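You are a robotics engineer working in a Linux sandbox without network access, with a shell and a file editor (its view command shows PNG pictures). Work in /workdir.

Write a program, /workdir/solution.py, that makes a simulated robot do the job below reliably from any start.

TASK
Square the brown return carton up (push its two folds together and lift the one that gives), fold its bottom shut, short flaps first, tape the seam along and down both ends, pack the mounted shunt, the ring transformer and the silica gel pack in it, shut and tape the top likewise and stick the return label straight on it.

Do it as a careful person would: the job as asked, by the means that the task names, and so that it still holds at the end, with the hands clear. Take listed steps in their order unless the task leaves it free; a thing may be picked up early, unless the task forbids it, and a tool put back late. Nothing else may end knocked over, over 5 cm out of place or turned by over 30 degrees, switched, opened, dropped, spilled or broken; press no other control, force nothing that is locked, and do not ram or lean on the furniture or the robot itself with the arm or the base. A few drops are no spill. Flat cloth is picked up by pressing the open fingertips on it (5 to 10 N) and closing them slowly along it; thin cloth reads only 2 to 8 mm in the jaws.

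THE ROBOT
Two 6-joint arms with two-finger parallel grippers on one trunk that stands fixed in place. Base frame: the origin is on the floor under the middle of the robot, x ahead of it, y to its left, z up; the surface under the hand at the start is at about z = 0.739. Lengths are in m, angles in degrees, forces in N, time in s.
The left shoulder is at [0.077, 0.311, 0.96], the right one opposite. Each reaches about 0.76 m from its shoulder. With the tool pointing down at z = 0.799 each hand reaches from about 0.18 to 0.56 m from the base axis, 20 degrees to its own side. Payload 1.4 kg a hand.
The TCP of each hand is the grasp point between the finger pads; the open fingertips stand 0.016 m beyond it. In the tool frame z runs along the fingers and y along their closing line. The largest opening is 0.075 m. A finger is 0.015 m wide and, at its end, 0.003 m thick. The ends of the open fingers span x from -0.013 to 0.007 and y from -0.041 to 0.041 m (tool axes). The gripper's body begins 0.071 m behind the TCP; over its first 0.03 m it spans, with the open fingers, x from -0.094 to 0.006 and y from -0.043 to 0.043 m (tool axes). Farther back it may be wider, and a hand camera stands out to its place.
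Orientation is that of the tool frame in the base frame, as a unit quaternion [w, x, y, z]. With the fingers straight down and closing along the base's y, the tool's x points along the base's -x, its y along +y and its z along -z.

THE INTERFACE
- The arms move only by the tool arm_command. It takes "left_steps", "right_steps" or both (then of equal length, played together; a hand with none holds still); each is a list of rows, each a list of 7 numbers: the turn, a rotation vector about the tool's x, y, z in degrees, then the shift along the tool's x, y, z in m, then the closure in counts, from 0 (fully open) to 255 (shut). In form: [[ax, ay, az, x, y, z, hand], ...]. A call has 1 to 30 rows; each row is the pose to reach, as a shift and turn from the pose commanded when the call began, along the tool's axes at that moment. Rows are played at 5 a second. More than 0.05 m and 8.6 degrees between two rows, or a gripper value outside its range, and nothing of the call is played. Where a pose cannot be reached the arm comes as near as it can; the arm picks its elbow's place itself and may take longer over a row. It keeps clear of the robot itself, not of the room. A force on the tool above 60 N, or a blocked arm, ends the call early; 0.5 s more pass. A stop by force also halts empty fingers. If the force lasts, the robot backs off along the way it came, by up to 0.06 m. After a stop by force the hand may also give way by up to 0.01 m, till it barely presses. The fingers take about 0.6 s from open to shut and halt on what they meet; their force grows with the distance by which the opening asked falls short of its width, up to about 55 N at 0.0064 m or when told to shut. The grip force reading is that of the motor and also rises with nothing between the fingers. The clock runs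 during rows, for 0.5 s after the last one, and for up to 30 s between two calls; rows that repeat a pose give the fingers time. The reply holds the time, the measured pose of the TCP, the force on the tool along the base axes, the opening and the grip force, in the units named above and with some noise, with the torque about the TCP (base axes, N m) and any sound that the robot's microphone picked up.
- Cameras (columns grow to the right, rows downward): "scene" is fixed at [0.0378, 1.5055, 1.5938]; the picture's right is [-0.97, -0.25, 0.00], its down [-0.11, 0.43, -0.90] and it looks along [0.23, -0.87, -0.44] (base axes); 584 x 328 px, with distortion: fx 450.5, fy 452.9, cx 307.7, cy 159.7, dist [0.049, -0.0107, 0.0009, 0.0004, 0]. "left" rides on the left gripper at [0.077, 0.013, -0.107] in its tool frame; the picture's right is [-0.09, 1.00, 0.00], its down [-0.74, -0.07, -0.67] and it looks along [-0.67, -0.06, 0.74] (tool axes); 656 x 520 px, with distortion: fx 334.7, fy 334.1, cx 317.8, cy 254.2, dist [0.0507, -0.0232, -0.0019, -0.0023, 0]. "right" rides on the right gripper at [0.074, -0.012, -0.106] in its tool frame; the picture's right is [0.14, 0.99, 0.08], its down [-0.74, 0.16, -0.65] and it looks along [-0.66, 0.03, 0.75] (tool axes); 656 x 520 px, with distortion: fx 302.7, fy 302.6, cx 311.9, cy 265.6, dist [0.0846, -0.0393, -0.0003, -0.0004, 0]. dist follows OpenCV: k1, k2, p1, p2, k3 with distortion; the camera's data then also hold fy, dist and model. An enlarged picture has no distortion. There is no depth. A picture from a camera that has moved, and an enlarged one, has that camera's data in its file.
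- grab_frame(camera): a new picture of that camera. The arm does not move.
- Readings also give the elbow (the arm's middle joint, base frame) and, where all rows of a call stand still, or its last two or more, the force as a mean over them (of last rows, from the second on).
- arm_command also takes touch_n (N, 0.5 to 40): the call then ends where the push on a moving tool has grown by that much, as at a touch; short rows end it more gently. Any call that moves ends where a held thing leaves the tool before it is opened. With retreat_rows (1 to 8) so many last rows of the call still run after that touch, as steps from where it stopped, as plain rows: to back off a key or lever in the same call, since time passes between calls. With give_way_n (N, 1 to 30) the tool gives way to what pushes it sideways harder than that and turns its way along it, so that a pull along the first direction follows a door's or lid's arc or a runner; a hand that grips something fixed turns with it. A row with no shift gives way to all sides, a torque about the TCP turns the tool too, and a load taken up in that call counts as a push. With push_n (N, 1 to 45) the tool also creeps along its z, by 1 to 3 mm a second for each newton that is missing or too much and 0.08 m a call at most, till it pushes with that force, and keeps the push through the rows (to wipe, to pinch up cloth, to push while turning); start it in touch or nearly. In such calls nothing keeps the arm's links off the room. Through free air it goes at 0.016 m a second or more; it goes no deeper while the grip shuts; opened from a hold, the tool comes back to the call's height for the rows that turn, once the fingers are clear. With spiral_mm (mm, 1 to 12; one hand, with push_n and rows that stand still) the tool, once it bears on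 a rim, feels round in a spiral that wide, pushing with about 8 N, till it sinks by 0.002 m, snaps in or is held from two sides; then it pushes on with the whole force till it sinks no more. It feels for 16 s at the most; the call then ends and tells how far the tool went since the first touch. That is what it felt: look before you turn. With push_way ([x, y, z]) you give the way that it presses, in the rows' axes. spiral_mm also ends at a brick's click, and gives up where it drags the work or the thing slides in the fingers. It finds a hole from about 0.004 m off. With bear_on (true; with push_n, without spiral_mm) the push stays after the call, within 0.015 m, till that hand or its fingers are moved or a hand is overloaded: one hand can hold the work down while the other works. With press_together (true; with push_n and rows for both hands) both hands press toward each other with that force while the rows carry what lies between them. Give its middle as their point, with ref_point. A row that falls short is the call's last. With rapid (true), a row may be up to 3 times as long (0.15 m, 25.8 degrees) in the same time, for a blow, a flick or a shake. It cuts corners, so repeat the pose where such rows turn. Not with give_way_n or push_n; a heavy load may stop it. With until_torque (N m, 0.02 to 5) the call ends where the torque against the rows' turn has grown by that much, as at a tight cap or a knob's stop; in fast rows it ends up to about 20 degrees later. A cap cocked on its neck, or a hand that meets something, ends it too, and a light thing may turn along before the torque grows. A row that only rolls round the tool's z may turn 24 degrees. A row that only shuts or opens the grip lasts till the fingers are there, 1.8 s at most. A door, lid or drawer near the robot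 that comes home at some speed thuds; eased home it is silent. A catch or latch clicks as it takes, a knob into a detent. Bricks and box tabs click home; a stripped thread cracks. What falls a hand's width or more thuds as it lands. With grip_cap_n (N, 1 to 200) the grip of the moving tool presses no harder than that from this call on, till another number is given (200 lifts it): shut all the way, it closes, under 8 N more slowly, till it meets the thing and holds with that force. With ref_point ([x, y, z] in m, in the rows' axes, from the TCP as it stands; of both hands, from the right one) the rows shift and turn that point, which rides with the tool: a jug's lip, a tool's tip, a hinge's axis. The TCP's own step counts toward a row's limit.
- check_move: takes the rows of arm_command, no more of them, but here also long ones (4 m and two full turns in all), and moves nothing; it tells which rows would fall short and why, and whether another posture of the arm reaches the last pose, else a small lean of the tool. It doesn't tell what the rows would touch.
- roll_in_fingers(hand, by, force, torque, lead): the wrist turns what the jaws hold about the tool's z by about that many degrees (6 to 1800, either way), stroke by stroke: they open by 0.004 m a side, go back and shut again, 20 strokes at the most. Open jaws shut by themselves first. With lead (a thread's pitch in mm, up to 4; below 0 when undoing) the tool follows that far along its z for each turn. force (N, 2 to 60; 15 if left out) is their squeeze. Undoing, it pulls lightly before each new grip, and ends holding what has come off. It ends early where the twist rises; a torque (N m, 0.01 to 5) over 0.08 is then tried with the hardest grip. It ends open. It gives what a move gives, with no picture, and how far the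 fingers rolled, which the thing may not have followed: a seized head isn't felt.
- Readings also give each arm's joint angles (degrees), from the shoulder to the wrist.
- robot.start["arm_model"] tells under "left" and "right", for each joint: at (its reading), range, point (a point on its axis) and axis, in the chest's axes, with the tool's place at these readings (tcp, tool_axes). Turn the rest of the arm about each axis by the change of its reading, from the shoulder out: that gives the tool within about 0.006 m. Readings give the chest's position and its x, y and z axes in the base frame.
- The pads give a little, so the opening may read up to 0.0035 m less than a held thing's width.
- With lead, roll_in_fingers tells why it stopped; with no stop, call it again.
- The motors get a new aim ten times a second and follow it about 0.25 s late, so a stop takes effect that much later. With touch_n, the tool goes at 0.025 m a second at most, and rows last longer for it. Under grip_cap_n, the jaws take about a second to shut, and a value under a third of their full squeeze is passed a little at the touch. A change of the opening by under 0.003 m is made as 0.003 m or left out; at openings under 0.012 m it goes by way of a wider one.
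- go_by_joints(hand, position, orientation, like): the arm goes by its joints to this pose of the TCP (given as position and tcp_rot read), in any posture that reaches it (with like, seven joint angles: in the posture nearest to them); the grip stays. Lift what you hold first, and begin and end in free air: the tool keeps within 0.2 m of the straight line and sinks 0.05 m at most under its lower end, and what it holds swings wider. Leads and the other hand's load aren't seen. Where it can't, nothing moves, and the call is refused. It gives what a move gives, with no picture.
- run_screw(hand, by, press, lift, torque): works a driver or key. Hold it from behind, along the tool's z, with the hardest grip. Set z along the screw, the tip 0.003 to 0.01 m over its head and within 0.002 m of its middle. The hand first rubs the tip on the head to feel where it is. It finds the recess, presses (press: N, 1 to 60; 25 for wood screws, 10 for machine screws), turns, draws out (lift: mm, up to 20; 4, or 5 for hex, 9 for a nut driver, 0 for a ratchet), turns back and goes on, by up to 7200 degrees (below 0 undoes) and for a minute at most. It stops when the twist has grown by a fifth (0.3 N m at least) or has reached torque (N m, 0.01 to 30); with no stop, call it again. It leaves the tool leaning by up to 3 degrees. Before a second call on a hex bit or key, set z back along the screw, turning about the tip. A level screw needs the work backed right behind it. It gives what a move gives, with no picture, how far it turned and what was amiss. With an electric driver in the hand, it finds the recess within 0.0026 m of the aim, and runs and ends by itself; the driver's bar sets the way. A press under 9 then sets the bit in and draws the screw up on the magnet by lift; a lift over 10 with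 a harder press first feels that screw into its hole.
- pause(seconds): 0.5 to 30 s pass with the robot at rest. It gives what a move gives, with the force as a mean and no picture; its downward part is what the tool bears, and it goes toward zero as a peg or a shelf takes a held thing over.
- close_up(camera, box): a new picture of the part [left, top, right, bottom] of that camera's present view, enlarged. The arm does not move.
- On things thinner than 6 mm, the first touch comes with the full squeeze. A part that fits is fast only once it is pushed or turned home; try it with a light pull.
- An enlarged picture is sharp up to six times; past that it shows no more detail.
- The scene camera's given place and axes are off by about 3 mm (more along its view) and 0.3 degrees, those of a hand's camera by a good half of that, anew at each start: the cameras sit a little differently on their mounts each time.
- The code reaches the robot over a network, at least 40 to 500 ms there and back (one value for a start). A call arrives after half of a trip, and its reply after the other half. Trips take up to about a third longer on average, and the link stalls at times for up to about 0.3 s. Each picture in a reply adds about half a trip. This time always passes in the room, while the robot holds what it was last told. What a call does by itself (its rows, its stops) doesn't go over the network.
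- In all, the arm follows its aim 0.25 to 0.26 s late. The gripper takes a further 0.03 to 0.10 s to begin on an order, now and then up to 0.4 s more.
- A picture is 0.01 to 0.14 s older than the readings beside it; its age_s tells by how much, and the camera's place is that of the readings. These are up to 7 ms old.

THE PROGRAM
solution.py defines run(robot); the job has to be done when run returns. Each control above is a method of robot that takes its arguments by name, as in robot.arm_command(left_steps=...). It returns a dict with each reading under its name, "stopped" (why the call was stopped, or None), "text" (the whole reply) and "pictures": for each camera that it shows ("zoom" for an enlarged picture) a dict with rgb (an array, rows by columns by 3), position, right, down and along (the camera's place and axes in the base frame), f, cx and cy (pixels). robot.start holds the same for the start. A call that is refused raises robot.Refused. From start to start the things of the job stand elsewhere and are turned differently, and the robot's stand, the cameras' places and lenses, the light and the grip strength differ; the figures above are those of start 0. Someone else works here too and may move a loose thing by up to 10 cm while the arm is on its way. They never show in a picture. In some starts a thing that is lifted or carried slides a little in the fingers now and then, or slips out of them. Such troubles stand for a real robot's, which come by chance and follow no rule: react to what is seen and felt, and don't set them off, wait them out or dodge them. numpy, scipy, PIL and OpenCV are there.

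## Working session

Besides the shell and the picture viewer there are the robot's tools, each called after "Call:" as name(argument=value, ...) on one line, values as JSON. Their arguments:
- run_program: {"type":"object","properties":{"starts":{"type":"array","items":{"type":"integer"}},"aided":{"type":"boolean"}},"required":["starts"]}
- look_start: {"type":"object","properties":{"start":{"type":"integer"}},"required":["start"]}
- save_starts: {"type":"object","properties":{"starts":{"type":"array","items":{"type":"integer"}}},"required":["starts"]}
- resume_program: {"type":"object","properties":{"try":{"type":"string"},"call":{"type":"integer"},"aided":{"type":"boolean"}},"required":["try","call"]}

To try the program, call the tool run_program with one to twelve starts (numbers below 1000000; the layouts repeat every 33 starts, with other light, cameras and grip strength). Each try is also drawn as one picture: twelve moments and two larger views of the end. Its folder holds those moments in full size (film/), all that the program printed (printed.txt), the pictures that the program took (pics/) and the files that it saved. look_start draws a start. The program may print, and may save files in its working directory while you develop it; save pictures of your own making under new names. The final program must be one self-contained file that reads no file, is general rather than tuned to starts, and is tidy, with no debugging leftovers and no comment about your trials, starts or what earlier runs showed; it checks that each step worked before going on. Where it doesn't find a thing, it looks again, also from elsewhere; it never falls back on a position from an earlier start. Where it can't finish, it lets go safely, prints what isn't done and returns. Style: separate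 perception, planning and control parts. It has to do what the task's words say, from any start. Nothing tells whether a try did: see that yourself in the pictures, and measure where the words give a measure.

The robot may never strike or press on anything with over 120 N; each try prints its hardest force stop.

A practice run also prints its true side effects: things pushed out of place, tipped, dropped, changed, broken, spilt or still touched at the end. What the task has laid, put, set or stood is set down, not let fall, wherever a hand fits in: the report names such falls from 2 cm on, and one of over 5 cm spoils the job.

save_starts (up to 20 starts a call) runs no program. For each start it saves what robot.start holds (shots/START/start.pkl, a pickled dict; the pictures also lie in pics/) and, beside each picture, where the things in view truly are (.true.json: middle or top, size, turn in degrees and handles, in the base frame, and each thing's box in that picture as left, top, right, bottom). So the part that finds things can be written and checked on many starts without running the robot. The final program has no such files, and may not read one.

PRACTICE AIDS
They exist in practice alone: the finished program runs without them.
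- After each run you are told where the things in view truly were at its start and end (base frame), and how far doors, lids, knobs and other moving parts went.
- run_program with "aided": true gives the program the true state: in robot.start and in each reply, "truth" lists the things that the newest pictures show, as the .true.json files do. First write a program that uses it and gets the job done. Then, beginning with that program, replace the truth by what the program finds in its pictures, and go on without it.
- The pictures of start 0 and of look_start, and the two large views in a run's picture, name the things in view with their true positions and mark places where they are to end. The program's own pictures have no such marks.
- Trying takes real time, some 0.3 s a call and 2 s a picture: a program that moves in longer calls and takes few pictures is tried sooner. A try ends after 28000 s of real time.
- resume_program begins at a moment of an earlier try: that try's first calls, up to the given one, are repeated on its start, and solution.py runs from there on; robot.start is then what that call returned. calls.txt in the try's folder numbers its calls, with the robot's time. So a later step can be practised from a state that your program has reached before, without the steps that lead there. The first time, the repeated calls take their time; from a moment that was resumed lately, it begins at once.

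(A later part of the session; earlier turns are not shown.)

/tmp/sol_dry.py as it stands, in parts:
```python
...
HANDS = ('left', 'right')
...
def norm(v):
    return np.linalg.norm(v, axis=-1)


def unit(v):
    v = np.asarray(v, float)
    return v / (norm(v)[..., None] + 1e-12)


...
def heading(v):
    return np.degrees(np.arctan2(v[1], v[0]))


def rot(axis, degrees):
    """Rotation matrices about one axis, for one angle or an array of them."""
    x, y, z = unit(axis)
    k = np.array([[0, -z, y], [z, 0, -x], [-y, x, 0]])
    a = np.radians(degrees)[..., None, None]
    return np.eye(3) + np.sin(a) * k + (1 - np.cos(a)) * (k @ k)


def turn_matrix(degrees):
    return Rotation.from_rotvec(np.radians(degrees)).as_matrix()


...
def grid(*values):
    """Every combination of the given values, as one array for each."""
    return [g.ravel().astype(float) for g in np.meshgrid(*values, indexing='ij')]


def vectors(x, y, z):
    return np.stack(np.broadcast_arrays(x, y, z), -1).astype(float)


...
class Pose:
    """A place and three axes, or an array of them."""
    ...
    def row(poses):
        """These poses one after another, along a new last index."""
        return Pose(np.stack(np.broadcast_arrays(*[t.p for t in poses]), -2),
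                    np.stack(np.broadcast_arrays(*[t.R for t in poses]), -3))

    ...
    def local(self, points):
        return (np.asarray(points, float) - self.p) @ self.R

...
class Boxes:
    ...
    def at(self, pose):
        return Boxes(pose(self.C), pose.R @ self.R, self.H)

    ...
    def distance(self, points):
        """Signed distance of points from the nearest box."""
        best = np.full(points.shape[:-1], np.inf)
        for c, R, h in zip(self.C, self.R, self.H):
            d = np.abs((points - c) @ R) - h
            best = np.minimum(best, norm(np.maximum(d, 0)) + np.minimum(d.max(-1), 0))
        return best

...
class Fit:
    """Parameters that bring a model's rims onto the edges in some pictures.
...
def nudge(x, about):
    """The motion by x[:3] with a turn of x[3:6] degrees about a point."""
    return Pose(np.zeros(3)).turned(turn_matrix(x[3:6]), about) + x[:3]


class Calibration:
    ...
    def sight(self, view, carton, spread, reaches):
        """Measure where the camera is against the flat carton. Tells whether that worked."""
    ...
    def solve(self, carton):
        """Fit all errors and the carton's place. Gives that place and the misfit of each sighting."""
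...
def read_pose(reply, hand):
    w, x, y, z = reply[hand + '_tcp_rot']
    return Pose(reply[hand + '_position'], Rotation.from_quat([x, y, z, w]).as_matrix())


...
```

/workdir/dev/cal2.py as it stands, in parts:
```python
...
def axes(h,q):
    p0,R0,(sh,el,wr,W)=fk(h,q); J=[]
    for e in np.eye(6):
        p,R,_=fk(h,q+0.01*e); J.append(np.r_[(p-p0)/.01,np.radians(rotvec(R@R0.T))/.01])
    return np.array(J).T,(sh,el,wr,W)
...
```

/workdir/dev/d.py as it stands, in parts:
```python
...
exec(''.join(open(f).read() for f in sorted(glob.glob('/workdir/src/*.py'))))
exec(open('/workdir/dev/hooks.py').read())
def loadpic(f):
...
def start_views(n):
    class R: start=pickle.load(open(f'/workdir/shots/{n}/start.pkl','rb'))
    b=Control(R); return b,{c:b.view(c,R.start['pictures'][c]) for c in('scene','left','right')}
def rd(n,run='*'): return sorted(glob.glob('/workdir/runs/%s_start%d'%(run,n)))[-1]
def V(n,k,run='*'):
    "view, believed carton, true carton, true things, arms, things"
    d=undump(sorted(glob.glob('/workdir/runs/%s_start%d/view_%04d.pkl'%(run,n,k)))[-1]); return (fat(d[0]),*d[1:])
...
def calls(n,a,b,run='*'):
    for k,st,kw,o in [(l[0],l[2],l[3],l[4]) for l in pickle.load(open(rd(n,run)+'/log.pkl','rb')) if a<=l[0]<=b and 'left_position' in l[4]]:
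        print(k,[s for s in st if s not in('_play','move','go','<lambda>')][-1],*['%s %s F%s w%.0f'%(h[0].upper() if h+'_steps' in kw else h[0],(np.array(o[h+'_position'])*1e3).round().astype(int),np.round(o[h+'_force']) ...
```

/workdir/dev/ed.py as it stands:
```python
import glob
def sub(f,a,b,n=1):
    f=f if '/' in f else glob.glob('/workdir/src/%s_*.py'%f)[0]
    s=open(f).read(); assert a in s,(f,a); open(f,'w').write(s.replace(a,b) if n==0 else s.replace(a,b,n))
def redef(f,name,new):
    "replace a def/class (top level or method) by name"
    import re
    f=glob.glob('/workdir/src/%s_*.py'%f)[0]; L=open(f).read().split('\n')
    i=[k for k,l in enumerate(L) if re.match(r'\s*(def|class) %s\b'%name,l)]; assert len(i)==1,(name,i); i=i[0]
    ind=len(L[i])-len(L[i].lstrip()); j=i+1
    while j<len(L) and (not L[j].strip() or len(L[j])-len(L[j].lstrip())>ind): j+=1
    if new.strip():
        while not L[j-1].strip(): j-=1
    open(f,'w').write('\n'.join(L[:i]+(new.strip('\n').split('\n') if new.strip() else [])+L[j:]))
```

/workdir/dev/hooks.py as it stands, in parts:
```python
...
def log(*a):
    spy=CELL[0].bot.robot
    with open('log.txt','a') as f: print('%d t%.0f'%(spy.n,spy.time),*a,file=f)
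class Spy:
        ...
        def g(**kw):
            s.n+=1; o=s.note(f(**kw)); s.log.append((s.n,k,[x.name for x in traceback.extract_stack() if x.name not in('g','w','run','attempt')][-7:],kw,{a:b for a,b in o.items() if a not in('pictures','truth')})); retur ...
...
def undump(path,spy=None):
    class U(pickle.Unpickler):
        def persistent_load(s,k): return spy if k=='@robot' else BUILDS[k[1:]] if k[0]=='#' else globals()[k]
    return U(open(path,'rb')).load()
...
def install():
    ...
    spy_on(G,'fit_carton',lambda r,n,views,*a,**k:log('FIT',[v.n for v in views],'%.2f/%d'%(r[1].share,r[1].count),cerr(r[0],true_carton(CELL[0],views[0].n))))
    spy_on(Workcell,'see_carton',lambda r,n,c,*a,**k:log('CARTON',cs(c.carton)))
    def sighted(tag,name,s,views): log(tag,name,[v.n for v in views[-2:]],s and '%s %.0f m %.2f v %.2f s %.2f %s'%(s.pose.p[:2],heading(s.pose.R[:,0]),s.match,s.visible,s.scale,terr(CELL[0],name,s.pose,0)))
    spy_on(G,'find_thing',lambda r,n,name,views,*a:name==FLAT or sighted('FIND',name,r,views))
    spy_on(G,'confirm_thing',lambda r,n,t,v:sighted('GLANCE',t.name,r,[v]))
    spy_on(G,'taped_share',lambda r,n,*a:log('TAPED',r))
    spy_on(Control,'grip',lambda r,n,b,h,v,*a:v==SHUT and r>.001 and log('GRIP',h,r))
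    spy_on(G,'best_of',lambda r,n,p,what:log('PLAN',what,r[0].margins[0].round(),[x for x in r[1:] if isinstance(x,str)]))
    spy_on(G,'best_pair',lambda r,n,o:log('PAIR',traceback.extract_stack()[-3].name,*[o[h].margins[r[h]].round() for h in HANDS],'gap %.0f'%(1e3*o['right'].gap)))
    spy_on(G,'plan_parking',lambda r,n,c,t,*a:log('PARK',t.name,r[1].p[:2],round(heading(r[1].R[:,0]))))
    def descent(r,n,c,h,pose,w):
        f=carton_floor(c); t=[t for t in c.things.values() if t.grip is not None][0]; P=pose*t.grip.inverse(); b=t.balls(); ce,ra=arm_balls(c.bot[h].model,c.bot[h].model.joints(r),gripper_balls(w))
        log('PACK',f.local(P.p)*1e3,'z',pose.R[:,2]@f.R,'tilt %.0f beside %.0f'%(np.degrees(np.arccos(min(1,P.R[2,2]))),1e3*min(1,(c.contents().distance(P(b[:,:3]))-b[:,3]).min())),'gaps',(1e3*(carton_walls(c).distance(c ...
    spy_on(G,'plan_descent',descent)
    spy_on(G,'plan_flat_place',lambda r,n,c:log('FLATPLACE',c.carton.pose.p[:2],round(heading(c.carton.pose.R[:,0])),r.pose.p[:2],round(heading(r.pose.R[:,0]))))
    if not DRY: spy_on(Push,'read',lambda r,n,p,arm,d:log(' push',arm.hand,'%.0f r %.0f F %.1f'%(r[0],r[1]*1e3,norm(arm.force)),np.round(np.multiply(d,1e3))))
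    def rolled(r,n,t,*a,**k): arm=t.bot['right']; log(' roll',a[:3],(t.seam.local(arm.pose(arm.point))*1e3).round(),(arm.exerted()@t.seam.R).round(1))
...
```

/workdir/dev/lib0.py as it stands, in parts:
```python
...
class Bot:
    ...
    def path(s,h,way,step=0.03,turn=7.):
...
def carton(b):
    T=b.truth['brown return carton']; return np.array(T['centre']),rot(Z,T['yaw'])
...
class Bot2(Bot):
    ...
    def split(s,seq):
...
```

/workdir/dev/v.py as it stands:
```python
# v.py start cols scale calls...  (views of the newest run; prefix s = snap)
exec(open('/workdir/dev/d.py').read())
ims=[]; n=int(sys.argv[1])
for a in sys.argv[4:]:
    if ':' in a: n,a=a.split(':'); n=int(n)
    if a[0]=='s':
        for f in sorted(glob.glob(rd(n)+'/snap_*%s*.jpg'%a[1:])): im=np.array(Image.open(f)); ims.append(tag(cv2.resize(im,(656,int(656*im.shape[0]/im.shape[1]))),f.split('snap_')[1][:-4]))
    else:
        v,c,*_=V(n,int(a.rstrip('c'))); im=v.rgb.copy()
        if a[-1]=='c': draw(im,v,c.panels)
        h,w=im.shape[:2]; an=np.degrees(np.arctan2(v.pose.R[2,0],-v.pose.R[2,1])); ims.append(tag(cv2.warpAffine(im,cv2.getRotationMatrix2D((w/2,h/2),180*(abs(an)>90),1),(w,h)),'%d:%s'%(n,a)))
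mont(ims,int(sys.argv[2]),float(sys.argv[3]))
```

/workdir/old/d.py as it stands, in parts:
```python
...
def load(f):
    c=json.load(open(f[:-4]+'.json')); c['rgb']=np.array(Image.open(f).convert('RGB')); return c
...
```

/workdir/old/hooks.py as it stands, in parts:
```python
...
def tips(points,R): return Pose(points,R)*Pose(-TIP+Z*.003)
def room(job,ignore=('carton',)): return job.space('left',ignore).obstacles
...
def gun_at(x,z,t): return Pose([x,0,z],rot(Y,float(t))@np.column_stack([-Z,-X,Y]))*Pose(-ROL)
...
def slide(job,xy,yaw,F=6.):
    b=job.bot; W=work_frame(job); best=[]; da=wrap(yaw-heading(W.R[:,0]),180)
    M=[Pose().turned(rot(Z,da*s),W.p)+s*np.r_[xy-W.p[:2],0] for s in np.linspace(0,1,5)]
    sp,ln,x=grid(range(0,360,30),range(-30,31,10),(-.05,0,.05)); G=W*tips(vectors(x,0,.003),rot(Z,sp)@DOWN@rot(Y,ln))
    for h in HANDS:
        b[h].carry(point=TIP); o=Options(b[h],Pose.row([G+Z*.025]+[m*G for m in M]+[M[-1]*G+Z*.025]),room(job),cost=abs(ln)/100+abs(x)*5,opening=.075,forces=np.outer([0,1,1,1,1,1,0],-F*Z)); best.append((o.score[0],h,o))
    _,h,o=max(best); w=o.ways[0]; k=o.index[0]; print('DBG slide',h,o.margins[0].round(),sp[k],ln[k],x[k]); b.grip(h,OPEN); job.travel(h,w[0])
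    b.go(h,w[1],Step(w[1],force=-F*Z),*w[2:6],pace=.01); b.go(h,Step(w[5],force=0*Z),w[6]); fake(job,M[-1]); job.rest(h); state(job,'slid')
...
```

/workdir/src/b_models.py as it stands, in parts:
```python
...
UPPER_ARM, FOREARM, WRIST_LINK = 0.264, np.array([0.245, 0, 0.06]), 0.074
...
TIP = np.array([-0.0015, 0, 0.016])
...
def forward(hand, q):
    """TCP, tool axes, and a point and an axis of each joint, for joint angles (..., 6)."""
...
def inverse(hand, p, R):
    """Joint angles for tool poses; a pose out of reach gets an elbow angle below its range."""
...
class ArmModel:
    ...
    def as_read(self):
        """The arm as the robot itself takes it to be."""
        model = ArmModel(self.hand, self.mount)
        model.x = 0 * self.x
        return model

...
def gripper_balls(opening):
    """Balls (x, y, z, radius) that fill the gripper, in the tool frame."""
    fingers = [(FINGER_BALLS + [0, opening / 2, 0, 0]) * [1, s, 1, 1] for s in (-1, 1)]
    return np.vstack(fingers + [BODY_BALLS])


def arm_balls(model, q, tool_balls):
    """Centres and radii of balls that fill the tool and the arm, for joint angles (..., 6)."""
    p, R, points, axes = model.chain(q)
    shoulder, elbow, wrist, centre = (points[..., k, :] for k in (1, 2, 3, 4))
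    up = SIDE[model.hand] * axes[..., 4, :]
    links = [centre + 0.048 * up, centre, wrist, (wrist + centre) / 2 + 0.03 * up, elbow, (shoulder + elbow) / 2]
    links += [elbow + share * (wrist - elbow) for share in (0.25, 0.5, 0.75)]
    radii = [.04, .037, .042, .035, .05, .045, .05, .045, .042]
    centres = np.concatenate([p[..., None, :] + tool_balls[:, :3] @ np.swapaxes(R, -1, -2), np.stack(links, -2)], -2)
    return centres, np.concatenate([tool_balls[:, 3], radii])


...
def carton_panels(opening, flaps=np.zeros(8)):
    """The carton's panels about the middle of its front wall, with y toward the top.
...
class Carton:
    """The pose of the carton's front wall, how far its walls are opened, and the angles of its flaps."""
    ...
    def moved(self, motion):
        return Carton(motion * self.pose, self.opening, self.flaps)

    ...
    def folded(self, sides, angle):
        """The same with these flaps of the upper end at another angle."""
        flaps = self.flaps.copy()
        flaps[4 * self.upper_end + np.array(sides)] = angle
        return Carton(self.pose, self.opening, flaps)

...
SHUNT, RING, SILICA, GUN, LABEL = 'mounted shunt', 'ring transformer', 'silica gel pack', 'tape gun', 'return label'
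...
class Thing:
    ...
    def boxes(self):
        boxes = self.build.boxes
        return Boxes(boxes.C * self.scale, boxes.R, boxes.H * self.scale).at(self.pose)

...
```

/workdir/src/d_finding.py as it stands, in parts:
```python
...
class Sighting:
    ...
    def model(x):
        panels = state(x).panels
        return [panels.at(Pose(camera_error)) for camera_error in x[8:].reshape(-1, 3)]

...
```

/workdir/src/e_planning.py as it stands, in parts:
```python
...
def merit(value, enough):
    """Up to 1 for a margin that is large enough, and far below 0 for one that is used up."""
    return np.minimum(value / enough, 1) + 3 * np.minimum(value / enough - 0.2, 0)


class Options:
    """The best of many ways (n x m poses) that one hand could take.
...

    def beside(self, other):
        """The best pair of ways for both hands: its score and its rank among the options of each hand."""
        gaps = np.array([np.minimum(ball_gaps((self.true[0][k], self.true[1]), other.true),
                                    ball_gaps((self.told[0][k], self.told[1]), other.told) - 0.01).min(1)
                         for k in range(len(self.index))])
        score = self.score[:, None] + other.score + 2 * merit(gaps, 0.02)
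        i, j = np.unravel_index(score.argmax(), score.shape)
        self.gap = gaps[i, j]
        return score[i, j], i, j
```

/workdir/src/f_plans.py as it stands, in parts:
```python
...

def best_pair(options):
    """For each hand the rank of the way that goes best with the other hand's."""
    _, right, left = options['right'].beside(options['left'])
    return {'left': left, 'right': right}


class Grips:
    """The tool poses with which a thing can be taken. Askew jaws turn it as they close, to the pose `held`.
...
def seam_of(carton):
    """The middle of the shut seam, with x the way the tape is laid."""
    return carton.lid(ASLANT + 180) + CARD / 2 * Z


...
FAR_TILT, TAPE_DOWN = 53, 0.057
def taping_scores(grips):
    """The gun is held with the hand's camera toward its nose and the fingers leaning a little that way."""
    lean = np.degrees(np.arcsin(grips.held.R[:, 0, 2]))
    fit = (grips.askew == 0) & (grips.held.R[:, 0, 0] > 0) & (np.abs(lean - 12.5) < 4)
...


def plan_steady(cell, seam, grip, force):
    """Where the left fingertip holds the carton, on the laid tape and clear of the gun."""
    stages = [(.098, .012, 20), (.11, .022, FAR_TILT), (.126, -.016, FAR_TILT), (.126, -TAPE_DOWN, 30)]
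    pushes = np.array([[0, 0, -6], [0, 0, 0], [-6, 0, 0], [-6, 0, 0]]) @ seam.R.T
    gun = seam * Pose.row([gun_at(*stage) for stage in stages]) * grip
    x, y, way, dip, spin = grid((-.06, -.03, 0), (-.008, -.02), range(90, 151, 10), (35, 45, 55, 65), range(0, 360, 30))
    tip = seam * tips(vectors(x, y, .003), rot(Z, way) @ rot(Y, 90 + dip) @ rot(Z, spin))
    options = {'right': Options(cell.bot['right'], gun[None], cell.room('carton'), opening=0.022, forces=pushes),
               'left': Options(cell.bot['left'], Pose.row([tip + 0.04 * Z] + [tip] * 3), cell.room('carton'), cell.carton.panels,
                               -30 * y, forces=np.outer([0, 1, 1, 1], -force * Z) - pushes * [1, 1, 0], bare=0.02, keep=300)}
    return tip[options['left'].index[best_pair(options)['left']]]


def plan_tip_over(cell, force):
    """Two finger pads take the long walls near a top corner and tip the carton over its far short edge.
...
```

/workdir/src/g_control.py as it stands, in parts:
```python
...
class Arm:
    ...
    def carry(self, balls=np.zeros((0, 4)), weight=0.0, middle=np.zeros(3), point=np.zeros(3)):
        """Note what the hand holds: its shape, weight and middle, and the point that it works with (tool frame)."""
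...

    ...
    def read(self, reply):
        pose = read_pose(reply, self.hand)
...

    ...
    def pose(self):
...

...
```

```bash
cd /workdir && python3 dev/v.py 0 4 0.42 8 10c 12c 14c 17c 19c 21c 23c 31 33 35 74 && cat > dev/t.py <<'E'
exec(open('/workdir/dev/d.py').read())
b,_=start_views(0); cal=b.calibration; c=V(0,10)[1]; good=0
for k in (10,12,14,17,19,21,23):
    v=V(0,k)[0]; spread, reaches = ([.008] * 3 + [2] * 3, (35, 10, 4)) if good else ([.015] * 3 + [4] * 3, (60, 15, 4))
    flat = carton_panels(2).at(c.pose); fs=[Fit([v], lambda x: [flat.at(nudge(x, v.pose.p))], spread, reaches, seed) for seed in range(2)]
    ok=cal.sight(v,c.pose,spread,reaches); print(k,ok,[(round(f.share,2),f.count,f.x.round(3)) for f in fs][:1],v.grey,v.tint,end=' ')
    if ok: p,m=cal.solve(c.pose); c=Carton(p); good+=1; print(m.round(1))
    else: print()
E
python3 dev/t.py
```

```text
10 False [(0.0, 90, array([ 0.   ,  0.   ,  0.   ,  0.006, -0.096,  0.012]))] [0.277 0.292] [0.19 0.29] 
12 False [(0.0, 164, array([ 0.003,  0.004,  0.   , -0.028, -0.312,  0.467]))] [0.292 0.292] [0.19 0.29] 
14 False [(0.0, 137, array([ 0.002,  0.001,  0.   , -0.294, -0.096,  1.484]))] [0.277 0.292] [0.19 0.29] 
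17 True [(0.98, 133, array([-0.002,  0.009, -0.003, -0.865, -0.839,  0.725]))] [0.083 0.052] [0.184 0.231] [0.1]
19 True [(0.98, 190, array([ 0.   , -0.   ,  0.005, -0.368,  0.242, -0.094]))] [0.083 0.052] [0.184 0.231] [0.8 0.8]
21 True [(0.99, 173, array([-0.001,  0.005,  0.001, -0.107,  0.383, -0.668]))] [0.083 0.052] [0.184 0.231] [0.9 1.4 1.7]
23 True [(0.99, 126, array([ 0.003,  0.   , -0.002, -0.181,  0.194, -0.027]))] [0.083 0.052] [0.184 0.231] [0.9 1.3 1.8 1. ]
```

View /workdir/dev/m.png

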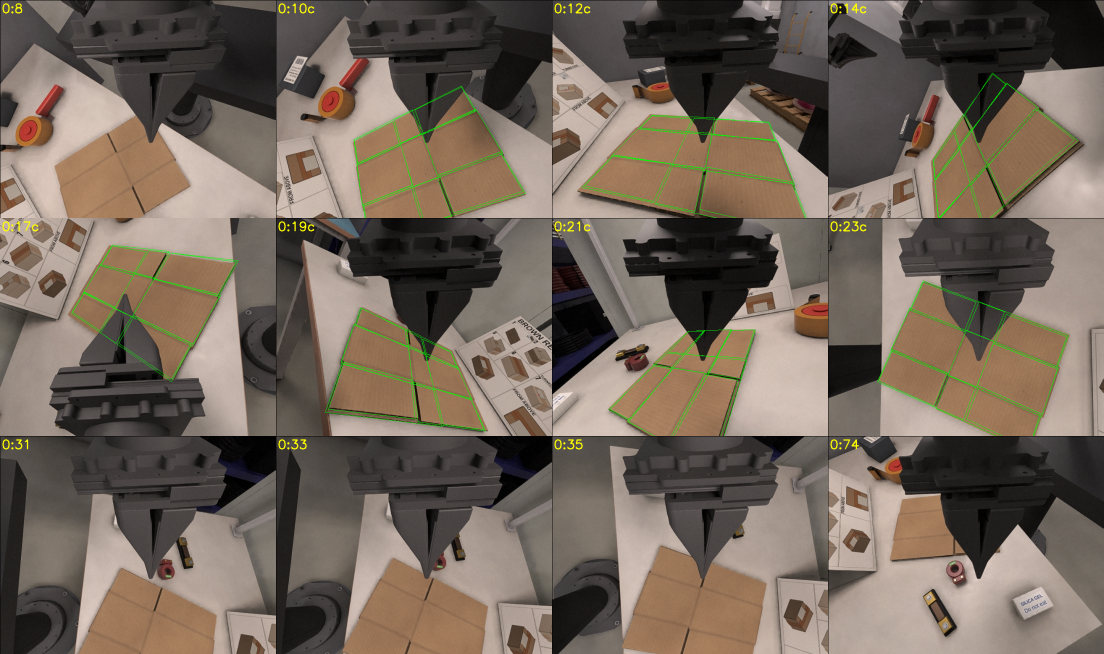

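```bash
cd /workdir && sed -n '/^class View/,/^class Fit/p' src/c_vision.py | sed -n '/def balance/,/def /p'; sed -n '/===== 2/,$p' runs/063_start30/log.txt | grep -v -E "FIT|GLANCE|GRIP|SNAP" | cut -c1-130 | sed -n 1,75p
```

```text
    def balance(self, grey=None, tint=None):
        """Find the hue of the table and of the card, unless they are given, and how like card each pixel is."""
        colours = self.colour[self.free > 0][::7]
        hues = colours[colours[:, 0] > np.percentile(colours[:, 0], 35), 1:]
        if grey is None:
            counts, a, b = np.histogram2d(*hues.T, bins=40, range=[[-.3, .3]] * 2)
            i, j = np.unravel_index(cv2.GaussianBlur(counts, (0, 0), 1.5).argmax(), counts.shape)
            grey = np.array([a[i], b[j]]) + 0.0075
        if tint is None:
            brown = hues[np.all((hues - grey > [.1, .15]) & (hues - grey < [.3, .45]), 1)] - grey
            tint = np.median(brown, 0) if len(brown) > 100 else np.array([.19, .29])
        self.grey, self.tint = grey, tint
        hue = self.colour[..., 1:] - grey
        along, off = hue @ tint / (tint @ tint), np.abs(hue @ [tint[1], -tint[0]]) / norm(tint)
        self.card = (ramp(along, .4, .7) * ramp(along, 1.9, 1.6) * ramp(off, .16, .1)).astype(np.float32)


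def ramp(value, zero, one):
142 t354 ===== 2 fold the short bottom flaps
142 t354 PLAN stand the carton up [25. 43. inf] ['right']
142 t354 >carry_by_flap right
158 t397 CARTON [0.427 0.012 0.868] yaw -88 up 0 op 76 fl [ 3  1  0 -1  0  0 -2  0]
158 t397 PAIR plan_short_flap [ 31. 149.  13.] [ 27. 129.  -4.] gap 60
163 t408 >bend left
167 t415  push right 17 r 71 F 3.6 [-2. -2.  0.]
168 t417  push right 29 r 71 F 4.4 [-1. -1.  0.]
169 t418  push right 36 r 70 F 5.1 [-1. -1.  0.]
170 t420  push right 45 r 69 F 6.3 [-2. -0.  0.]
171 t422  push right 49 r 67 F 7.4 [-2. -0.  0.]
172 t423  push right 55 r 65 F 9.0 [-2. -0.  0.]
173 t425  push right 62 r 62 F 10.5 [-2. -0.  0.]
174 t427  push right 92 r 60 F 11.8 [-6. -4.  0.]
175 t429  push right 114 r 62 F 10.2 [-3. -2.  0.]
176 t430  push right 130 r 60 F 9.5 [-1.  0. -0.]
177 t432  push right 133 r 57 F 9.6 [ 0.  2. -0.]
178 t434  push right 141 r 56 F 11.4 [ 1.  3. -0.]
179 t435  push right 146 r 54 F 12.6 [ 1.  3. -0.]
189 t454 CARTON [0.43  0.027 0.868] yaw -88 up 0 op 88 fl [ 4 94 -3  0  0  0 -2  0]
189 t454 PLAN turn the carton [ 26. 145.  46.] ['right']
189 t454 >carry_by_flap right
204 t488 CARTON [0.424 0.003 0.868] yaw -88 up 0 op 88 fl [ 3 94 -4  0  0  0 -2  0]
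204 t488 PAIR plan_short_flap [ 24. 129.  -4.] [ 26. 154.  46.] gap 81
209 t497 >bend right
213 t506  push left 16 r 66 F 3.6 [-1.  1.  0.]
214 t507  push left 37 r 65 F 4.2 [-1.  1.  0.]
215 t509  push left 55 r 63 F 3.8 [-1.  1.  0.]
216 t511  push left 74 r 61 F 3.7 [-1.  1.  0.]
217 t513  push left 94 r 60 F 3.4 [ 1. -1.  0.]
218 t515  push left 112 r 61 F 3.1 [ 2. -2.  0.]
219 t516  push left 133 r 59 F 2.9 [ 2. -2.  0.]
220 t518  push left 153 r 61 F 2.4 [ 2. -2.  0.]
230 t536 CARTON [0.423 0.006 0.868] yaw -87 up 0 op 89 fl [ 3 92 -3 87  0  0 -2  0]
231 t538 ===== 3 fold the long bottom flaps
231 t538 PLAN turn the carton [ 15. 120.  45.] ['left']
231 t538 >carry_by_flap left
246 t573 CARTON [0.453 0.    0.868] yaw -32 up 0 op 88 fl [ 2 95 -2 88  0  0 -2  0]
246 t573 PAIR plan_long_flaps [ 22. 113.  18.] [ 36. 142.  27.] gap 21
246 t573 >bend
253 t590  push left 8 r 59 F 4.0 0.0
253 t590  push right 14 r 65 F 4.0 0.0
254 t591  push left 16 r 58 F 5.6 0.0
254 t591  push right 24 r 59 F 5.4 0.0
255 t593  push left 28 r 56 F 6.8 0.0
255 t593  push right 37 r 54 F 6.2 0.0
256 t595  push left 46 r 49 F 7.5 0.0
256 t595  push right 49 r 46 F 6.8 0.0
257 t596  push left 86 r 46 F 7.3 0.0
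257 t596  push right 71 r 48 F 7.4 0.0
258 t598  push left 119 r 51 F 4.3 0.0
258 t598  push right 104 r 47 F 6.8 0.0
266 t613 CARTON [ 0.411 -0.048  0.868] yaw -37 up 0 op 88 fl [39 94  6 93  0  0 -2  0]
266 t613 >let_go
270 t620 CARTON [ 0.411 -0.049  0.868] yaw -37 up 0 op 88 fl [42 93  6 91  0  0 -2  0]
270 t620 PAIR plan_long_flaps [ 47. 141.  15.] [ 45. 148.  32.] gap 20
270 t620 >bend
275 t632  push left 25 r 60 F 4.0 0.0
275 t632  push right 54 r 51 F 4.0 0.0
276 t634  push left 42 r 52 F 4.5 0.0
276 t634  push right 70 r 41 F 5.4 0.0
277 t635  push left 63 r 41 F 4.5 0.0
277 t635  push right 84 r 37 F 5.6 0.0
278 t637  push left 90 r 30 F 4.0 0.0
278 t637  push right 85 r 38 F 5.9 0.0
279 t638  push left 106 r 29 F 2.7 0.0
279 t638  push right 85 r 38 F 6.9 0.0
280 t640  push left 105 r 29 F 2.0 0.0
280 t640  push right 86 r 38 F 7.9 0.0
288 t655 CARTON [ 0.384 -0.076  0.868] yaw -54 up 0 op 89 fl [54 93 51 88  0  0 -2  0]
289 t657 ===== 4 tape the bottom
289 t657 PARK tape gun [ 0.339 -0.348] 58
289 t657 >pick tape gun
298 t676 STOP stopped in row 5 (right hand): the held thing left the tool; the commanded pose is now the measured one
298 t676 FAIL pick a move was stopped: stopped in row 5 (right hand): the held thing left the tool; the commanded pose is now the 
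```

```bash
cd /workdir && sed -n '/===== 3/,$p' runs/063_start30/log.txt | grep -E "^(288|29.|30.|31.|32.) " | cut -c1-140 | head -24; python3 - <<'E'
exec(open('/workdir/dev/d.py').read())
calls(30,292,301)
E
echo; sed -n '/===== 4/,$p' runs/063_start14/log.txt | grep -v -E "GRIP" | cut -c1-130 | sed -n 1,42p
```

```text
288 t655 FIT [286, 288] 0.69/338 ERR [4 1 0] r [0.1 0.  0.3] op 0.9 fl [ 1  0 43  0  0  0 -3 -1]
288 t655 CARTON [ 0.384 -0.076  0.868] yaw -54 up 0 op 89 fl [54 93 51 88  0  0 -2  0]
292 t665 GLANCE tape gun [292] [ 0.341 -0.356] -77 m 0.96 v 0.93 s 1.00 ERR [  1. -11.] 0.3
297 t674 GRIP right 0.0218
298 t676 STOP stopped in row 5 (right hand): the held thing left the tool; the commanded pose is now the measured one
298 t676 FAIL pick a move was stopped: stopped in row 5 (right hand): the held thing left the tool; the commanded pose is now the measured o
298 t676 >let_go
300 t678 PARK tape gun [ 0.339 -0.348] 58
300 t678 >put tape gun
302 t686 >set_down tape gun
302 t686 FAIL set_down the tape gun is not in the hand
302 t686 FAIL put the tape gun is not in the hand
302 t686 FAIL let_go the tape gun is not in the hand
302 t686 >let_go
309 t696 FIT [307, 309] 0.75/417 ERR [0 1 0] r [ 0.1  0.  -0.7] op 1.4 fl [ 0 -1 50 -2  0  0 -3 -1]
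309 t696 CARTON [ 0.381 -0.077  0.868] yaw -55 up 0 op 89 fl [53 92 58 87  0  0 -2  0]
309 t696 PARK tape gun [ 0.339 -0.348] -151
309 t696 >pick tape gun
312 t703 GLANCE tape gun [312] [ 0.358 -0.346] -80 m 0.87 v 0.74 s 1.00 ERR [ 0. -1.] 0.8
315 t709 GRIP right 0.0218
317 t711 SNAP pick [ 0.38  -0.078  0.869] yaw -55 up 0 op 88 fl [53 93  8 88  0  0  1  1]
317 t711 >put tape gun
318 t718 >set_down tape gun
323 t726 SNAP set_down [ 0.38  -0.078  0.869] yaw -55 up 0 op 88 fl [53 93  8 88  0  0  1  1]
293 pick l [ 312  165 1109] F[ 3 -1  2] w0 R [ 322 -310  781] F[0 1 3] w57 
294 settle l [ 312  165 1109] F[ 3 -2  1] w0 R [ 322 -309  780] F[-1  0  1] w57 
295 settle l [ 312  165 1109] F[ 2 -1  0] w0 R [ 322 -309  780] F[0 1 3] w57 
296 settle l [ 312  165 1109] F[ 2 -1  1] w0 R [ 322 -309  780] F[-1  1  2] w57 
297 grip l [ 312  165 1109] F[ 2 -1  1] w0 R [ 318 -308  779] F[-1  0  4] w22 
298 pick l [ 312  165 1109] F[ 3 -1  1] w0 R [ 334 -310  827] F[ 0  0 -2] w0 
299 let_go l [ 312  165 1109] F[1 0 0] w0 R [ 337 -311  827] F[ 1  0 -3] w0 
300 let_go l [ 312  165 1109] F[ 1  0 -1] w0 R [ 312 -309  868] F[4 1 0] w0 
301 follow l [ 312  165 1109] F[0 0 0] w0 R [ 326 -398  836] F[-3  2  0] w0 

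246 t557 ===== 4 tape the bottom
246 t557 >pick tape gun
249 t563 GLANCE tape gun [249] [ 0.355 -0.35 ] -82 m 0.91 v 0.99 s 1.00 ERR [-3. -6.] -0.1
256 t573 SNAP pick [0.456 0.    0.869] yaw -33 up 0 op 87 fl [52 89 52 89  0  0  1  1]
256 t573 >hold_shut
256 t573 PLAN hold the flaps down [ 34. 144.  inf] []
259 t579 FIT [259] 0.98/179 ERR [ 1 -2  0] r [-0.1  0.2 -0.3] op -0.3 fl [ 0  0  1  0  0  0 -3 -1]
263 t586 SNAP hold_shut [ 0.456 -0.     0.869] yaw -33 up 0 op 87 fl [90 90 90 90  0  0  1  1]
263 t586 PAIR plan_steady [ 17. 109.  12.] [34. 11. inf] gap 7
266 t595  roll (-0.133, -0.057, 0) [-132.   -2.  -56.] [0.4 3.4 5.1]
267 t596 NOTE heard rip
267 t596  roll (-0.125, -0.057, 0) [-121.    1.  -55.] [5.  2.1 2.8]
268 t599 NOTE heard rip
269 t600 NOTE heard rip
270 t602  roll (-0.125, -0.014, 0) [-119.    4.  -12.] [6.5 2.  6. ]
271 t603  roll (-0.126, -0.014, 0) [-125.   -0.  -10.] [0.8 3.2 6. ]
272 t606  roll (-0.132, 0.018, 0) [-124.    0.   20.] [0.2 4.2 5. ]
275 t610  roll (-0.1, 0.016, 0) [-99.   0.  19.] [0.5 3.8 4.8]
276 t612 NOTE heard rip
276 t612  roll (-0.1, 0.011, 0) [-97.   4.   7.] [-0.6  2.5  1.3]
277 t615 NOTE heard rip, rip
277 t615  roll (-0.04, 0.011, 0) [-51.   1.   7.] [0.8 5.1 1. ]
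278 t615 SNAP up_the_wall [ 0.456 -0.     0.869] yaw -33 up 0 op 87 fl [90 90 90 90  0  0  1  1]
282 t631 NOTE heard rip, rip, rip, rip, rip
285 t635  roll (0.06, 0.011, 20) [56.  1.  6.] [ 1.1 -0.4 -8.1]
286 t638 NOTE heard rip, rip
286 t638  roll (0.098, 0.011, 20) [98.  0.  7.] [-0.3 -3.2 -9.7]
286 t638 >steady
291 t648  roll (0.098, 0.012, 20) [100.  -2.   9.] [-0.1 -0.6 -2.7]
292 t650 NOTE right hand out of reach, approached as far as the arm can row 6 (row 6: the arm would meet the other arm; short by 0
292 t650  roll (0.11, 0.022, 53) [101.  -6.  14.] [15.4 50.4 63.7]
293 t651 NOTE right hand out of reach, approached as far as the arm can row 1 (row 1: the arm would meet the other arm; short by 0
293 t651  roll (0.136, 0.018, 53) [100.  -6.  14.] [24.4 68.2 80.6]
294 t652 NOTE right hand out of reach, approached as far as the arm can row 1 (row 1: the arm would meet the other arm; short by 0
295 t653 NOTE right hand out of reach, approached as far as the arm can row 1 (row 1: the arm would meet the other arm; short by 0
296 t654  roll (0.132, -0.016, 53) [96. -7. 15.] [24.8 63.7 78.6]
297 t657 NOTE heard snap
297 t657  roll (0.125, -0.016, 53) [31. 11. 10.] [44.1 72.7 94. ]
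298 t658  roll (0.125, -0.016, 53) [17. 20. 10.] [52.3 70.2 93.3]
299 t659  roll (0.125, -0.016, 53) [ 5. 29. 10.] [57.2 67.2 94.1]
300 t662 NOTE heard rip
302 t665  roll (0.125, -0.057, 53) [-10.   6.   8.] [55.8 53.8 70. ]
```

```bash
cd /workdir && cat >> dev/d.py <<'E'
def tolds(n,run='*'):
    "call -> (told poses, reply)"
    T={}; out={}
    for k,f,st,kw,o in pickle.load(open(rd(n,run)+'/log.pkl','rb')):
        if f=='go_by_joints': w,x,y,z=kw['orientation']; T[kw['hand']]=Pose(kw['position'],Rotation.from_quat([x,y,z,w]).as_matrix())
        rows={h:Pose.row([T[h]*Pose(r[3:6],turn_matrix(r[:3])) for r in kw[h+'_steps']]) for h in T if h+'_steps' in kw}
        T.update({h:r[-1] for h,r in rows.items()}); out[k]=(dict(T),o,rows)
    return out
E
cat > dev/t.py <<'E'
exec(open('/workdir/dev/d.py').read())
for n,k in ((14,292),(30,372),(21,89)):
    cell=undump(rd(n)+'/1.ckpt')[0]; T,o,rows=tolds(n)[k]
    print([l[:400] for l in o['text'].split('\n') if 'out of reach' in l])
    B=lambda h,P,w: arm_balls(cell.bot[h].model.as_read(),inverse(h,P.p,P.R)[None],gripper_balls(w))
    a=B('left',T['left'],o['left_grip_width'])
    for j,P in enumerate(rows['right']):
        b=B('right',P,o['right_grip_width']); D=norm(a[0][0][:,None]-b[0][0])-a[1][:,None]-b[1]; i=np.unravel_index(D.argmin(),D.shape)
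        if 2<j<9: print(j+1,'%.0f'%(D.min()*1e3),i[0],i[1],a[0][0][i[0]],b[0][0][i[1]])
    print(len(gripper_balls(0)),T['left'].p,T['left'].R[:,2],T['left'].R[:,0])
E
python3 dev/t.py; python3 dev/v.py 14 2 0.7 sup_the sdown_the
```

```text
['right hand out of reach, approached as far as the arm can: row 6 (row 6: the arm would meet the other arm; short by 0.011 m and 2.0 degrees)']
4 46 53 14 [0.328 0.192 1.117] [0.328 0.107 1.167]
5 44 53 14 [0.328 0.192 1.117] [0.324 0.108 1.166]
6 36 53 14 [0.328 0.192 1.117] [0.321 0.112 1.158]
7 34 53 14 [0.328 0.192 1.117] [0.317 0.114 1.155]
8 32 53 14 [0.328 0.192 1.117] [0.313 0.116 1.153]
9 30 53 14 [0.328 0.192 1.117] [0.309 0.118 1.15 ]
47 [0.454 0.052 0.871] [-0.104 -0.521 -0.847] [-0.866  0.466 -0.181]
['right hand out of reach, approached as far as the arm can: row 5 (row 5: the arm would meet the other arm; short by 0.003 m and 1.0 degrees)']
4 5 54 15 [0.301 0.122 1.14 ] [0.288 0.074 1.157]
5 2 54 15 [0.301 0.122 1.14 ] [0.285 0.077 1.154]
6 -1 54 15 [0.301 0.122 1.14 ] [0.283 0.08  1.151]
7 -3 54 15 [0.301 0.122 1.14 ] [0.28  0.084 1.148]
8 -5 54 15 [0.301 0.122 1.14 ] [0.278 0.087 1.146]
9 -7 54 15 [0.301 0.122 1.14 ] [0.275 0.09  1.143]
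47 [ 0.373 -0.023  0.881] [-0.076 -0.189 -0.979] [-0.395 -0.896  0.204]
['right hand out of reach, approached as far as the arm can: row 8 (row 8: the arm would meet the other arm; short by 0.007 m and 0.0 degrees)']
4 30 47 46 [0.295 0.037 0.889] [0.337 0.009 0.97 ]
5 24 47 46 [0.295 0.037 0.889] [0.337 0.016 0.965]
6 19 47 46 [0.295 0.037 0.889] [0.337 0.022 0.961]
7 14 47 46 [0.295 0.037 0.889] [0.337 0.028 0.956]
8 9 47 46 [0.295 0.037 0.889] [0.337 0.034 0.951]
9 4 47 46 [0.295 0.037 0.889] [0.337 0.04  0.945]
47 [0.328 0.115 0.722] [ 0.379 -0.004 -0.925] [0.037 0.999 0.011]
```

View /workdir/dev/m.png

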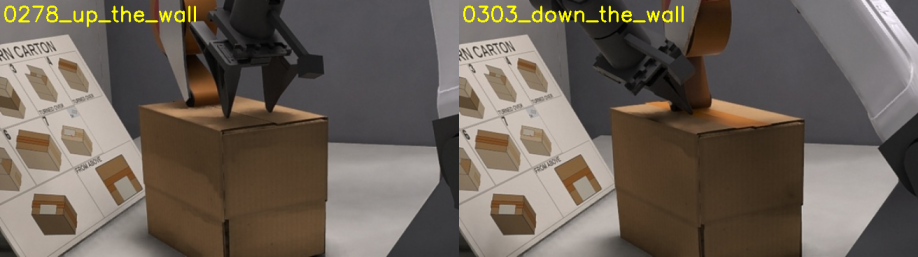

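```bash
cd /workdir && python3 - <<'E'
import sys; sys.path.insert(0,'dev')
from ed import *
sub('b',"""    links += [elbow + share * (wrist - elbow) for share in (0.25, 0.5, 0.75)]
    radii = [.04, .037, .042, .035, .05, .045, .05, .045, .042]
""","""    forearm = unit(FOREARM[0] * (wrist - elbow) + FOREARM[2] * np.cross(axes[..., 2, :], wrist - elbow))
    links += [wrist - length * forearm for length in (0.055, 0.11, 0.16, 0.21)]
    radii = [.04, .037, .042, .035, .05, .045, .042, .042, .042, .042]
""")
E
python3 dev/t.py | grep -v -E "^(47|\[)" | cut -c1-12 | tr '\n' '|'; sed -n '/^class Fit/,/^class Cal/p' src/c_vision.py
```

```text
4 36 55 14 [|5 36 55 14 [|6 33 55 15 [|7 33 56 15 [|8 32 56 15 [|9 31 56 15 [|4 3 54 15 [0|5 3 54 15 [0|6 3 54 15 [0|7 4 54 15 [0|8 6 54 15 [0|9 6 54 1 [0.|4 30 47 46 [|5 24 47 46 [|6 19 47 46 [|7 14 47 46 [|8 9 47 46 [0|9 4 47 46 [0|class Fit:
    """Parameters that bring a model's rims onto the edges in some pictures.

    model(x) gives the panels for each view. `share` is the part of the `count` rim points that found an edge."""

    def __init__(self, views, model, spread, reaches=(30, 10, 4), seed=0):
        spread, rng = np.asarray(spread, float), np.random.default_rng(seed)
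        size = len(spread)
        self.x, self.cov, self.share, self.count = np.zeros(size), np.diag(spread ** 2), 0.0, 0
        for stage, reach in enumerate(reaches + (3,)):
            panels, nudged = model(self.x), [model(self.x + 0.01 * spread * e) for e in np.eye(size)]
            slopes, scores = [], []
            for k, view in enumerate(views):
                index, local, pixels, normal, beyond = visible_rims(view, panels[k])
                if len(index):
                    moved = np.array([view.project(m[k].points(index, local)) for m in nudged])
                    slopes.append(100 * ((moved - pixels) * normal).sum(2).T)
                    scores.append(rim_scores(view, pixels, normal, beyond, reach))
            if not slopes:
                self.share, self.count = 0.0, 0
                return
            slopes, scores, start = np.vstack(slopes), np.vstack(scores), self.x / spread
            step = best_offsets(slopes, scores, start, rng) if stage < len(reaches) else np.zeros(size)
            steps = np.arange(-reach, reach + 1.0)
            for _ in range(5):
                near = scores ** 3 * np.exp(-0.5 * ((steps - (slopes @ step)[:, None]) / 1.5) ** 2)
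                total = near.sum(1)
                target, weight = near @ steps / (total + 1e-9), 0.5 * total / (total + 0.1)
                information = slopes.T @ (slopes * weight[:, None]) + np.eye(size)
                step = np.linalg.solve(information, slopes.T @ (weight * target) - start)
            self.x = self.x + step * spread
            self.cov = np.linalg.inv(information) * np.outer(spread, spread)
            self.share, self.count = float((weight > 0.25).mean()), len(slopes)


def nudge(x, about):
    """The motion by x[:3] with a turn of x[3:6] degrees about a point."""
    return Pose(np.zeros(3)).turned(turn_matrix(x[3:6]), about) + x[:3]


class Calibration:
```

```bash
cd /workdir && cat > dev/t.py <<'E'
exec(open('/workdir/dev/d.py').read())
def seg(a,b,c,d):
    P=np.linspace(a,b,40); Q=np.linspace(c,d,40); return norm(P[:,None]-Q).min()*1e3
for n,k,j in ((14,292,5),(30,372,4),(21,89,7)):
    cell=undump(rd(n)+'/1.ckpt')[0]; T,o,rows=tolds(n)[k]
    B=lambda h,P,w: arm_balls(cell.bot[h].model.as_read(),inverse(h,P.p,P.R)[None],gripper_balls(w))
    for name,L in (('told',T['left']),('meas',read_pose(o,'left'))):
        a=B('left',L,o['left_grip_width']); s=''
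        for P in rows['right'][j-1:j+1]:
            b=B('right',P,o['right_grip_width']); D=norm(a[0][0][:,None]-b[0][0])-a[1][:,None]-b[1]; i=np.unravel_index(D.argmin(),D.shape); s+=' %.0f(%d,%d)'%(D.min()*1e3,*i)
            pl=[*forward('left',inverse('left',L.p,L.R))[2][1:5],L.p]; pr=[*forward('right',inverse('right',P.p,P.R))[2][1:5],P.p]
            S=np.array([[seg(pl[u],pl[u+1],pr[v],pr[v+1]) for v in range(4)] for u in range(4)]); s+=' seg %.0f%s'%(S.min(),list(map(int,np.unravel_index(S.argmin(),S.shape))))
        print(n,name,s)
E
python3 dev/t.py
```

```text
14 told  36(55,14) seg 113[1, 3] 33(55,15) seg 105[1, 3]
14 meas  34(55,15) seg 101[1, 3] 32(55,15) seg 96[1, 3]
30 told  3(54,15) seg 68[1, 3] 3(54,15) seg 66[1, 3]
30 meas  17(54,17) seg 70[1, 3] 17(54,17) seg 69[1, 3]
21 told  14(47,46) seg 166[3, 3] 9(47,46) seg 166[3, 3]
21 meas  -8(47,46) seg 150[3, 3] -10(47,46) seg 149[3, 3]
```

```bash
cd /workdir && cat > dev/t.py <<'E'
exec(open('/workdir/dev/d.py').read())
for n,k,j in ((14,292,5),(30,372,4)):
    cell=undump(rd(n)+'/1.ckpt')[0]; TT=tolds(n); T,o,rows=TT[k]; gun=cell.things[GUN]; g=Grips(gun); H=g.held[taping_scores(g).argmax()]
    print([ (a,[l[:60] for l in TT[a][1]['text'].split('\n') if 'reach' in l or 'stopped' in l]) for a in range(k-60,k) if 'out of reach' in TT[a][1]['text'] or TT[a][1]['stopped']])
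    for h in HANDS: P=read_pose(TT[k-1][1],h); Q=TT[k-1][0][h]; print(h,inverse(h,P.p,P.R).round(),(inverse(h,Q.p,Q.R)-inverse(h,P.p,P.R)).round(1))
    print(o['right_grip_width'],len(rows['right']))
    for name,L in (('told',T['left']),('meas',read_pose(o,'left'))):
        a=arm_balls(cell.bot['left'].model.as_read(),inverse('left',L.p,L.R),gripper_balls(0)); s=''
        for P in rows['right'][j-1:j+1]:
            D=gun.build.boxes.at(P*H.inverse()).distance(a[0])-a[1]; s+=' %.0f(%d)'%(D.min()*1e3,D.argmin())
            b=arm_balls(cell.bot['right'].model.as_read(),inverse('right',P.p,P.R),gripper_balls(.022)); D=norm(a[0][:,None]-b[0])-a[1][:,None]-b[1]
            s+=' cam %.0f Lcam %.0f body %.0f'%(D[:,46].min()*1e3,D[46].min()*1e3,D[:,28:43].min()*1e3)
        print(n,name,s)
E
python3 dev/t.py
```

```text
[]
left [22. 47. 57. 61. 50. -5.] [ 0.2  4.6  2.4  1.5  8.7 -2.1]
right [ 59.  -6. 109.  -0.  98. -23.] [-1.7 -0.3 -4.3 -2.8 -1.4  1.4]
0.0218 25
14 told  11(55) cam 161 Lcam 196 body 102 12(55) cam 161 Lcam 188 body 98
14 meas  -1(46) cam 169 Lcam 162 body 96 -2(46) cam 169 Lcam 154 body 91
[]
left [ 35.  33.  77.  54.  73. 105.] [ 1.   3.9  4.3  4.4  5.7 -1.9]
right [ 72. -12. 110.  10. 131.  -2.] [ 0.2 -1.3 -1.6 -3.   0.8 -1.4]
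0.0218 24
30 told  -8(54) cam 139 Lcam 142 body 48 -9(54) cam 140 Lcam 144 body 45
30 meas  -4(54) cam 141 Lcam 132 body 51 -6(54) cam 143 Lcam 135 body 47
```

```bash
cd /workdir && python3 - <<'E'
import sys; sys.path.insert(0,'dev')
from ed import *
redef('f','plan_steady','''
def plan_steady(cell, seam, grip, force):
    """Where the left fingertip holds the carton, on the laid tape and clear of the gun."""
    stages = [(.098, .012, 20), (.104, .017, 36), (.136, .018, FAR_TILT), (.126, -.016, FAR_TILT), (.126, -TAPE_DOWN, 30)]
    pushes = np.array([[0, 0, -6], [0, 0, 0], [0, 0, 0], [-6, 0, 0], [-6, 0, 0]]) @ seam.R.T
    gun = seam * Pose.row([gun_at(*stage) for stage in stages]) * grip
    x, y, way, dip, spin = grid((-.06, -.03, 0), (-.008, -.02), range(70, 151, 10), (25, 35, 45, 55), range(0, 360, 30))
    tip = seam * tips(vectors(x, y, .003), rot(Z, way) @ rot(Y, 90 + dip) @ rot(Z, spin))
    options = {'right': Options(cell.bot['right'], gun[None], cell.room('carton'), opening=0.022, forces=pushes),
               'left': Options(cell.bot['left'], Pose.row([tip + 0.04 * Z] + [tip] * 4), cell.room('carton'), cell.carton.panels,
                               -30 * y - dip / 60, forces=np.outer([0, 1, 1, 1, 1], -force * Z) - pushes * [1, 1, 0], bare=0.02, keep=600)}
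    return tip[options['left'].index[best_pair(options, 0.06)['left']]]
''')
sub('f',"def best_pair(options):","def best_pair(options, enough=0.03):")
sub('f',".beside(options['left'])",".beside(options['left'], enough)")
sub('e',"def beside(self, other):","def beside(self, other, enough):")
sub('e',"2 * merit(gaps, 0.02)","2 * merit(gaps, enough)")
sub('dev/hooks.py',"lambda r,n,o:log('PAIR'","lambda r,n,o,*a:log('PAIR'")
E
cat > dev/t.py <<'E'
exec(open('/workdir/dev/d.py').read())
cell=undump(rd(14)+'/4.ckpt')[0]; gun=cell.things[GUN]; g=Grips(gun); gun.grip=g.held[taping_scores(g).argmax()]; c0=cell.carton.folded(range(4),90)
bp=best_pair; S=[]
def best_pair(o,*a):
    r=bp(o,*a); S.append('%s %s gap %.0f'%(*[np.minimum(o[h].margins[r[h]],99).round().astype(int) for h in HANDS],1e3*o['right'].gap)); return r
for x,y,yaw in ((.45,0,-32),(.45,-.04,-32),(.47,-.04,-32),(.47,0,-24),(.47,-.04,-26),(.46,-.08,-32),(.47,-.08,-26),(.48,-.04,-20)):
    c=cell.carton=c0.moved(c0.slide(np.array([x,y,0]),yaw-heading(c0.pose.R[:,0]))); seam=seam_of(c); S.clear(); load(cell.bot['right'],gun); cell.bot['left'].carry(point=TIP)
    p=plan_steady(cell,seam,gun.grip,13.)
    o=Options(cell.bot['right'],(seam*Pose.row([gun_at(-.155,-.05,0),gun_at(-.14,.025,0),gun_at(-.04,.011,0),gun_at(.15,-.05,40)])*gun.grip)[None],cell.room('carton'),opening=.022)
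    cell.bot['right'].carry(); plan_tip_over(cell,5.)
    print(x,y,yaw,'start',o.margins[0,:2].round(),'|',S[0],(seam.local(p(TIP))*1e3).round()[:2],'dip %.0f'%np.degrees(np.arcsin(-p.R[2,2])),'| tip',S[1])
E
python3 dev/t.py
```

```text
0.45 0 -32 start [ 6. 22.] | [21 99 12] [34  0 99] gap 11 [ -1. -18.] dip 45 | tip [13 97 11] [20 62 12] gap 49
0.45 -0.04 -32 start [ 1. 26.] | [14 99 11] [33  3 99] gap 21 [-61.  -6.] dip 35 | tip [13 96 11] [22 75 12] gap 35
0.47 -0.04 -32 start [ 4. 41.] | [21 99 11] [34 18 99] gap 15 [-62. -18.] dip 35 | tip [19 54  5] [25 55 12] gap 32
0.47 0 -24 start [-18.  42.] | [26 99 13] [32 16 99] gap 17 [-62.  -7.] dip 45 | tip [17 73 12] [16 57 12] gap 49
0.47 -0.04 -26 start [-1. 50.] | [14 99 11] [27 24 99] gap 25 [-61.  -6.] dip 35 | tip [16 50 11] [19 57 12] gap 42
0.46 -0.08 -32 start [-1. 47.] | [17 99 11] [26 20 99] gap 15 [-62.  -6.] dip 35 | tip [16 83  7] [19 52 12] gap 47
0.47 -0.08 -26 start [-5. 61.] | [21 99 11] [20 27 99] gap 15 [-62.  -6.] dip 35 | tip [19 70 11] [14 30 12] gap 35
0.48 -0.04 -20 start [-29.  73.] | [20 99 11] [20 39 99] gap 25 [-61.  -6.] dip 35 | tip [18 82 12] [18 67 12] gap 47
```

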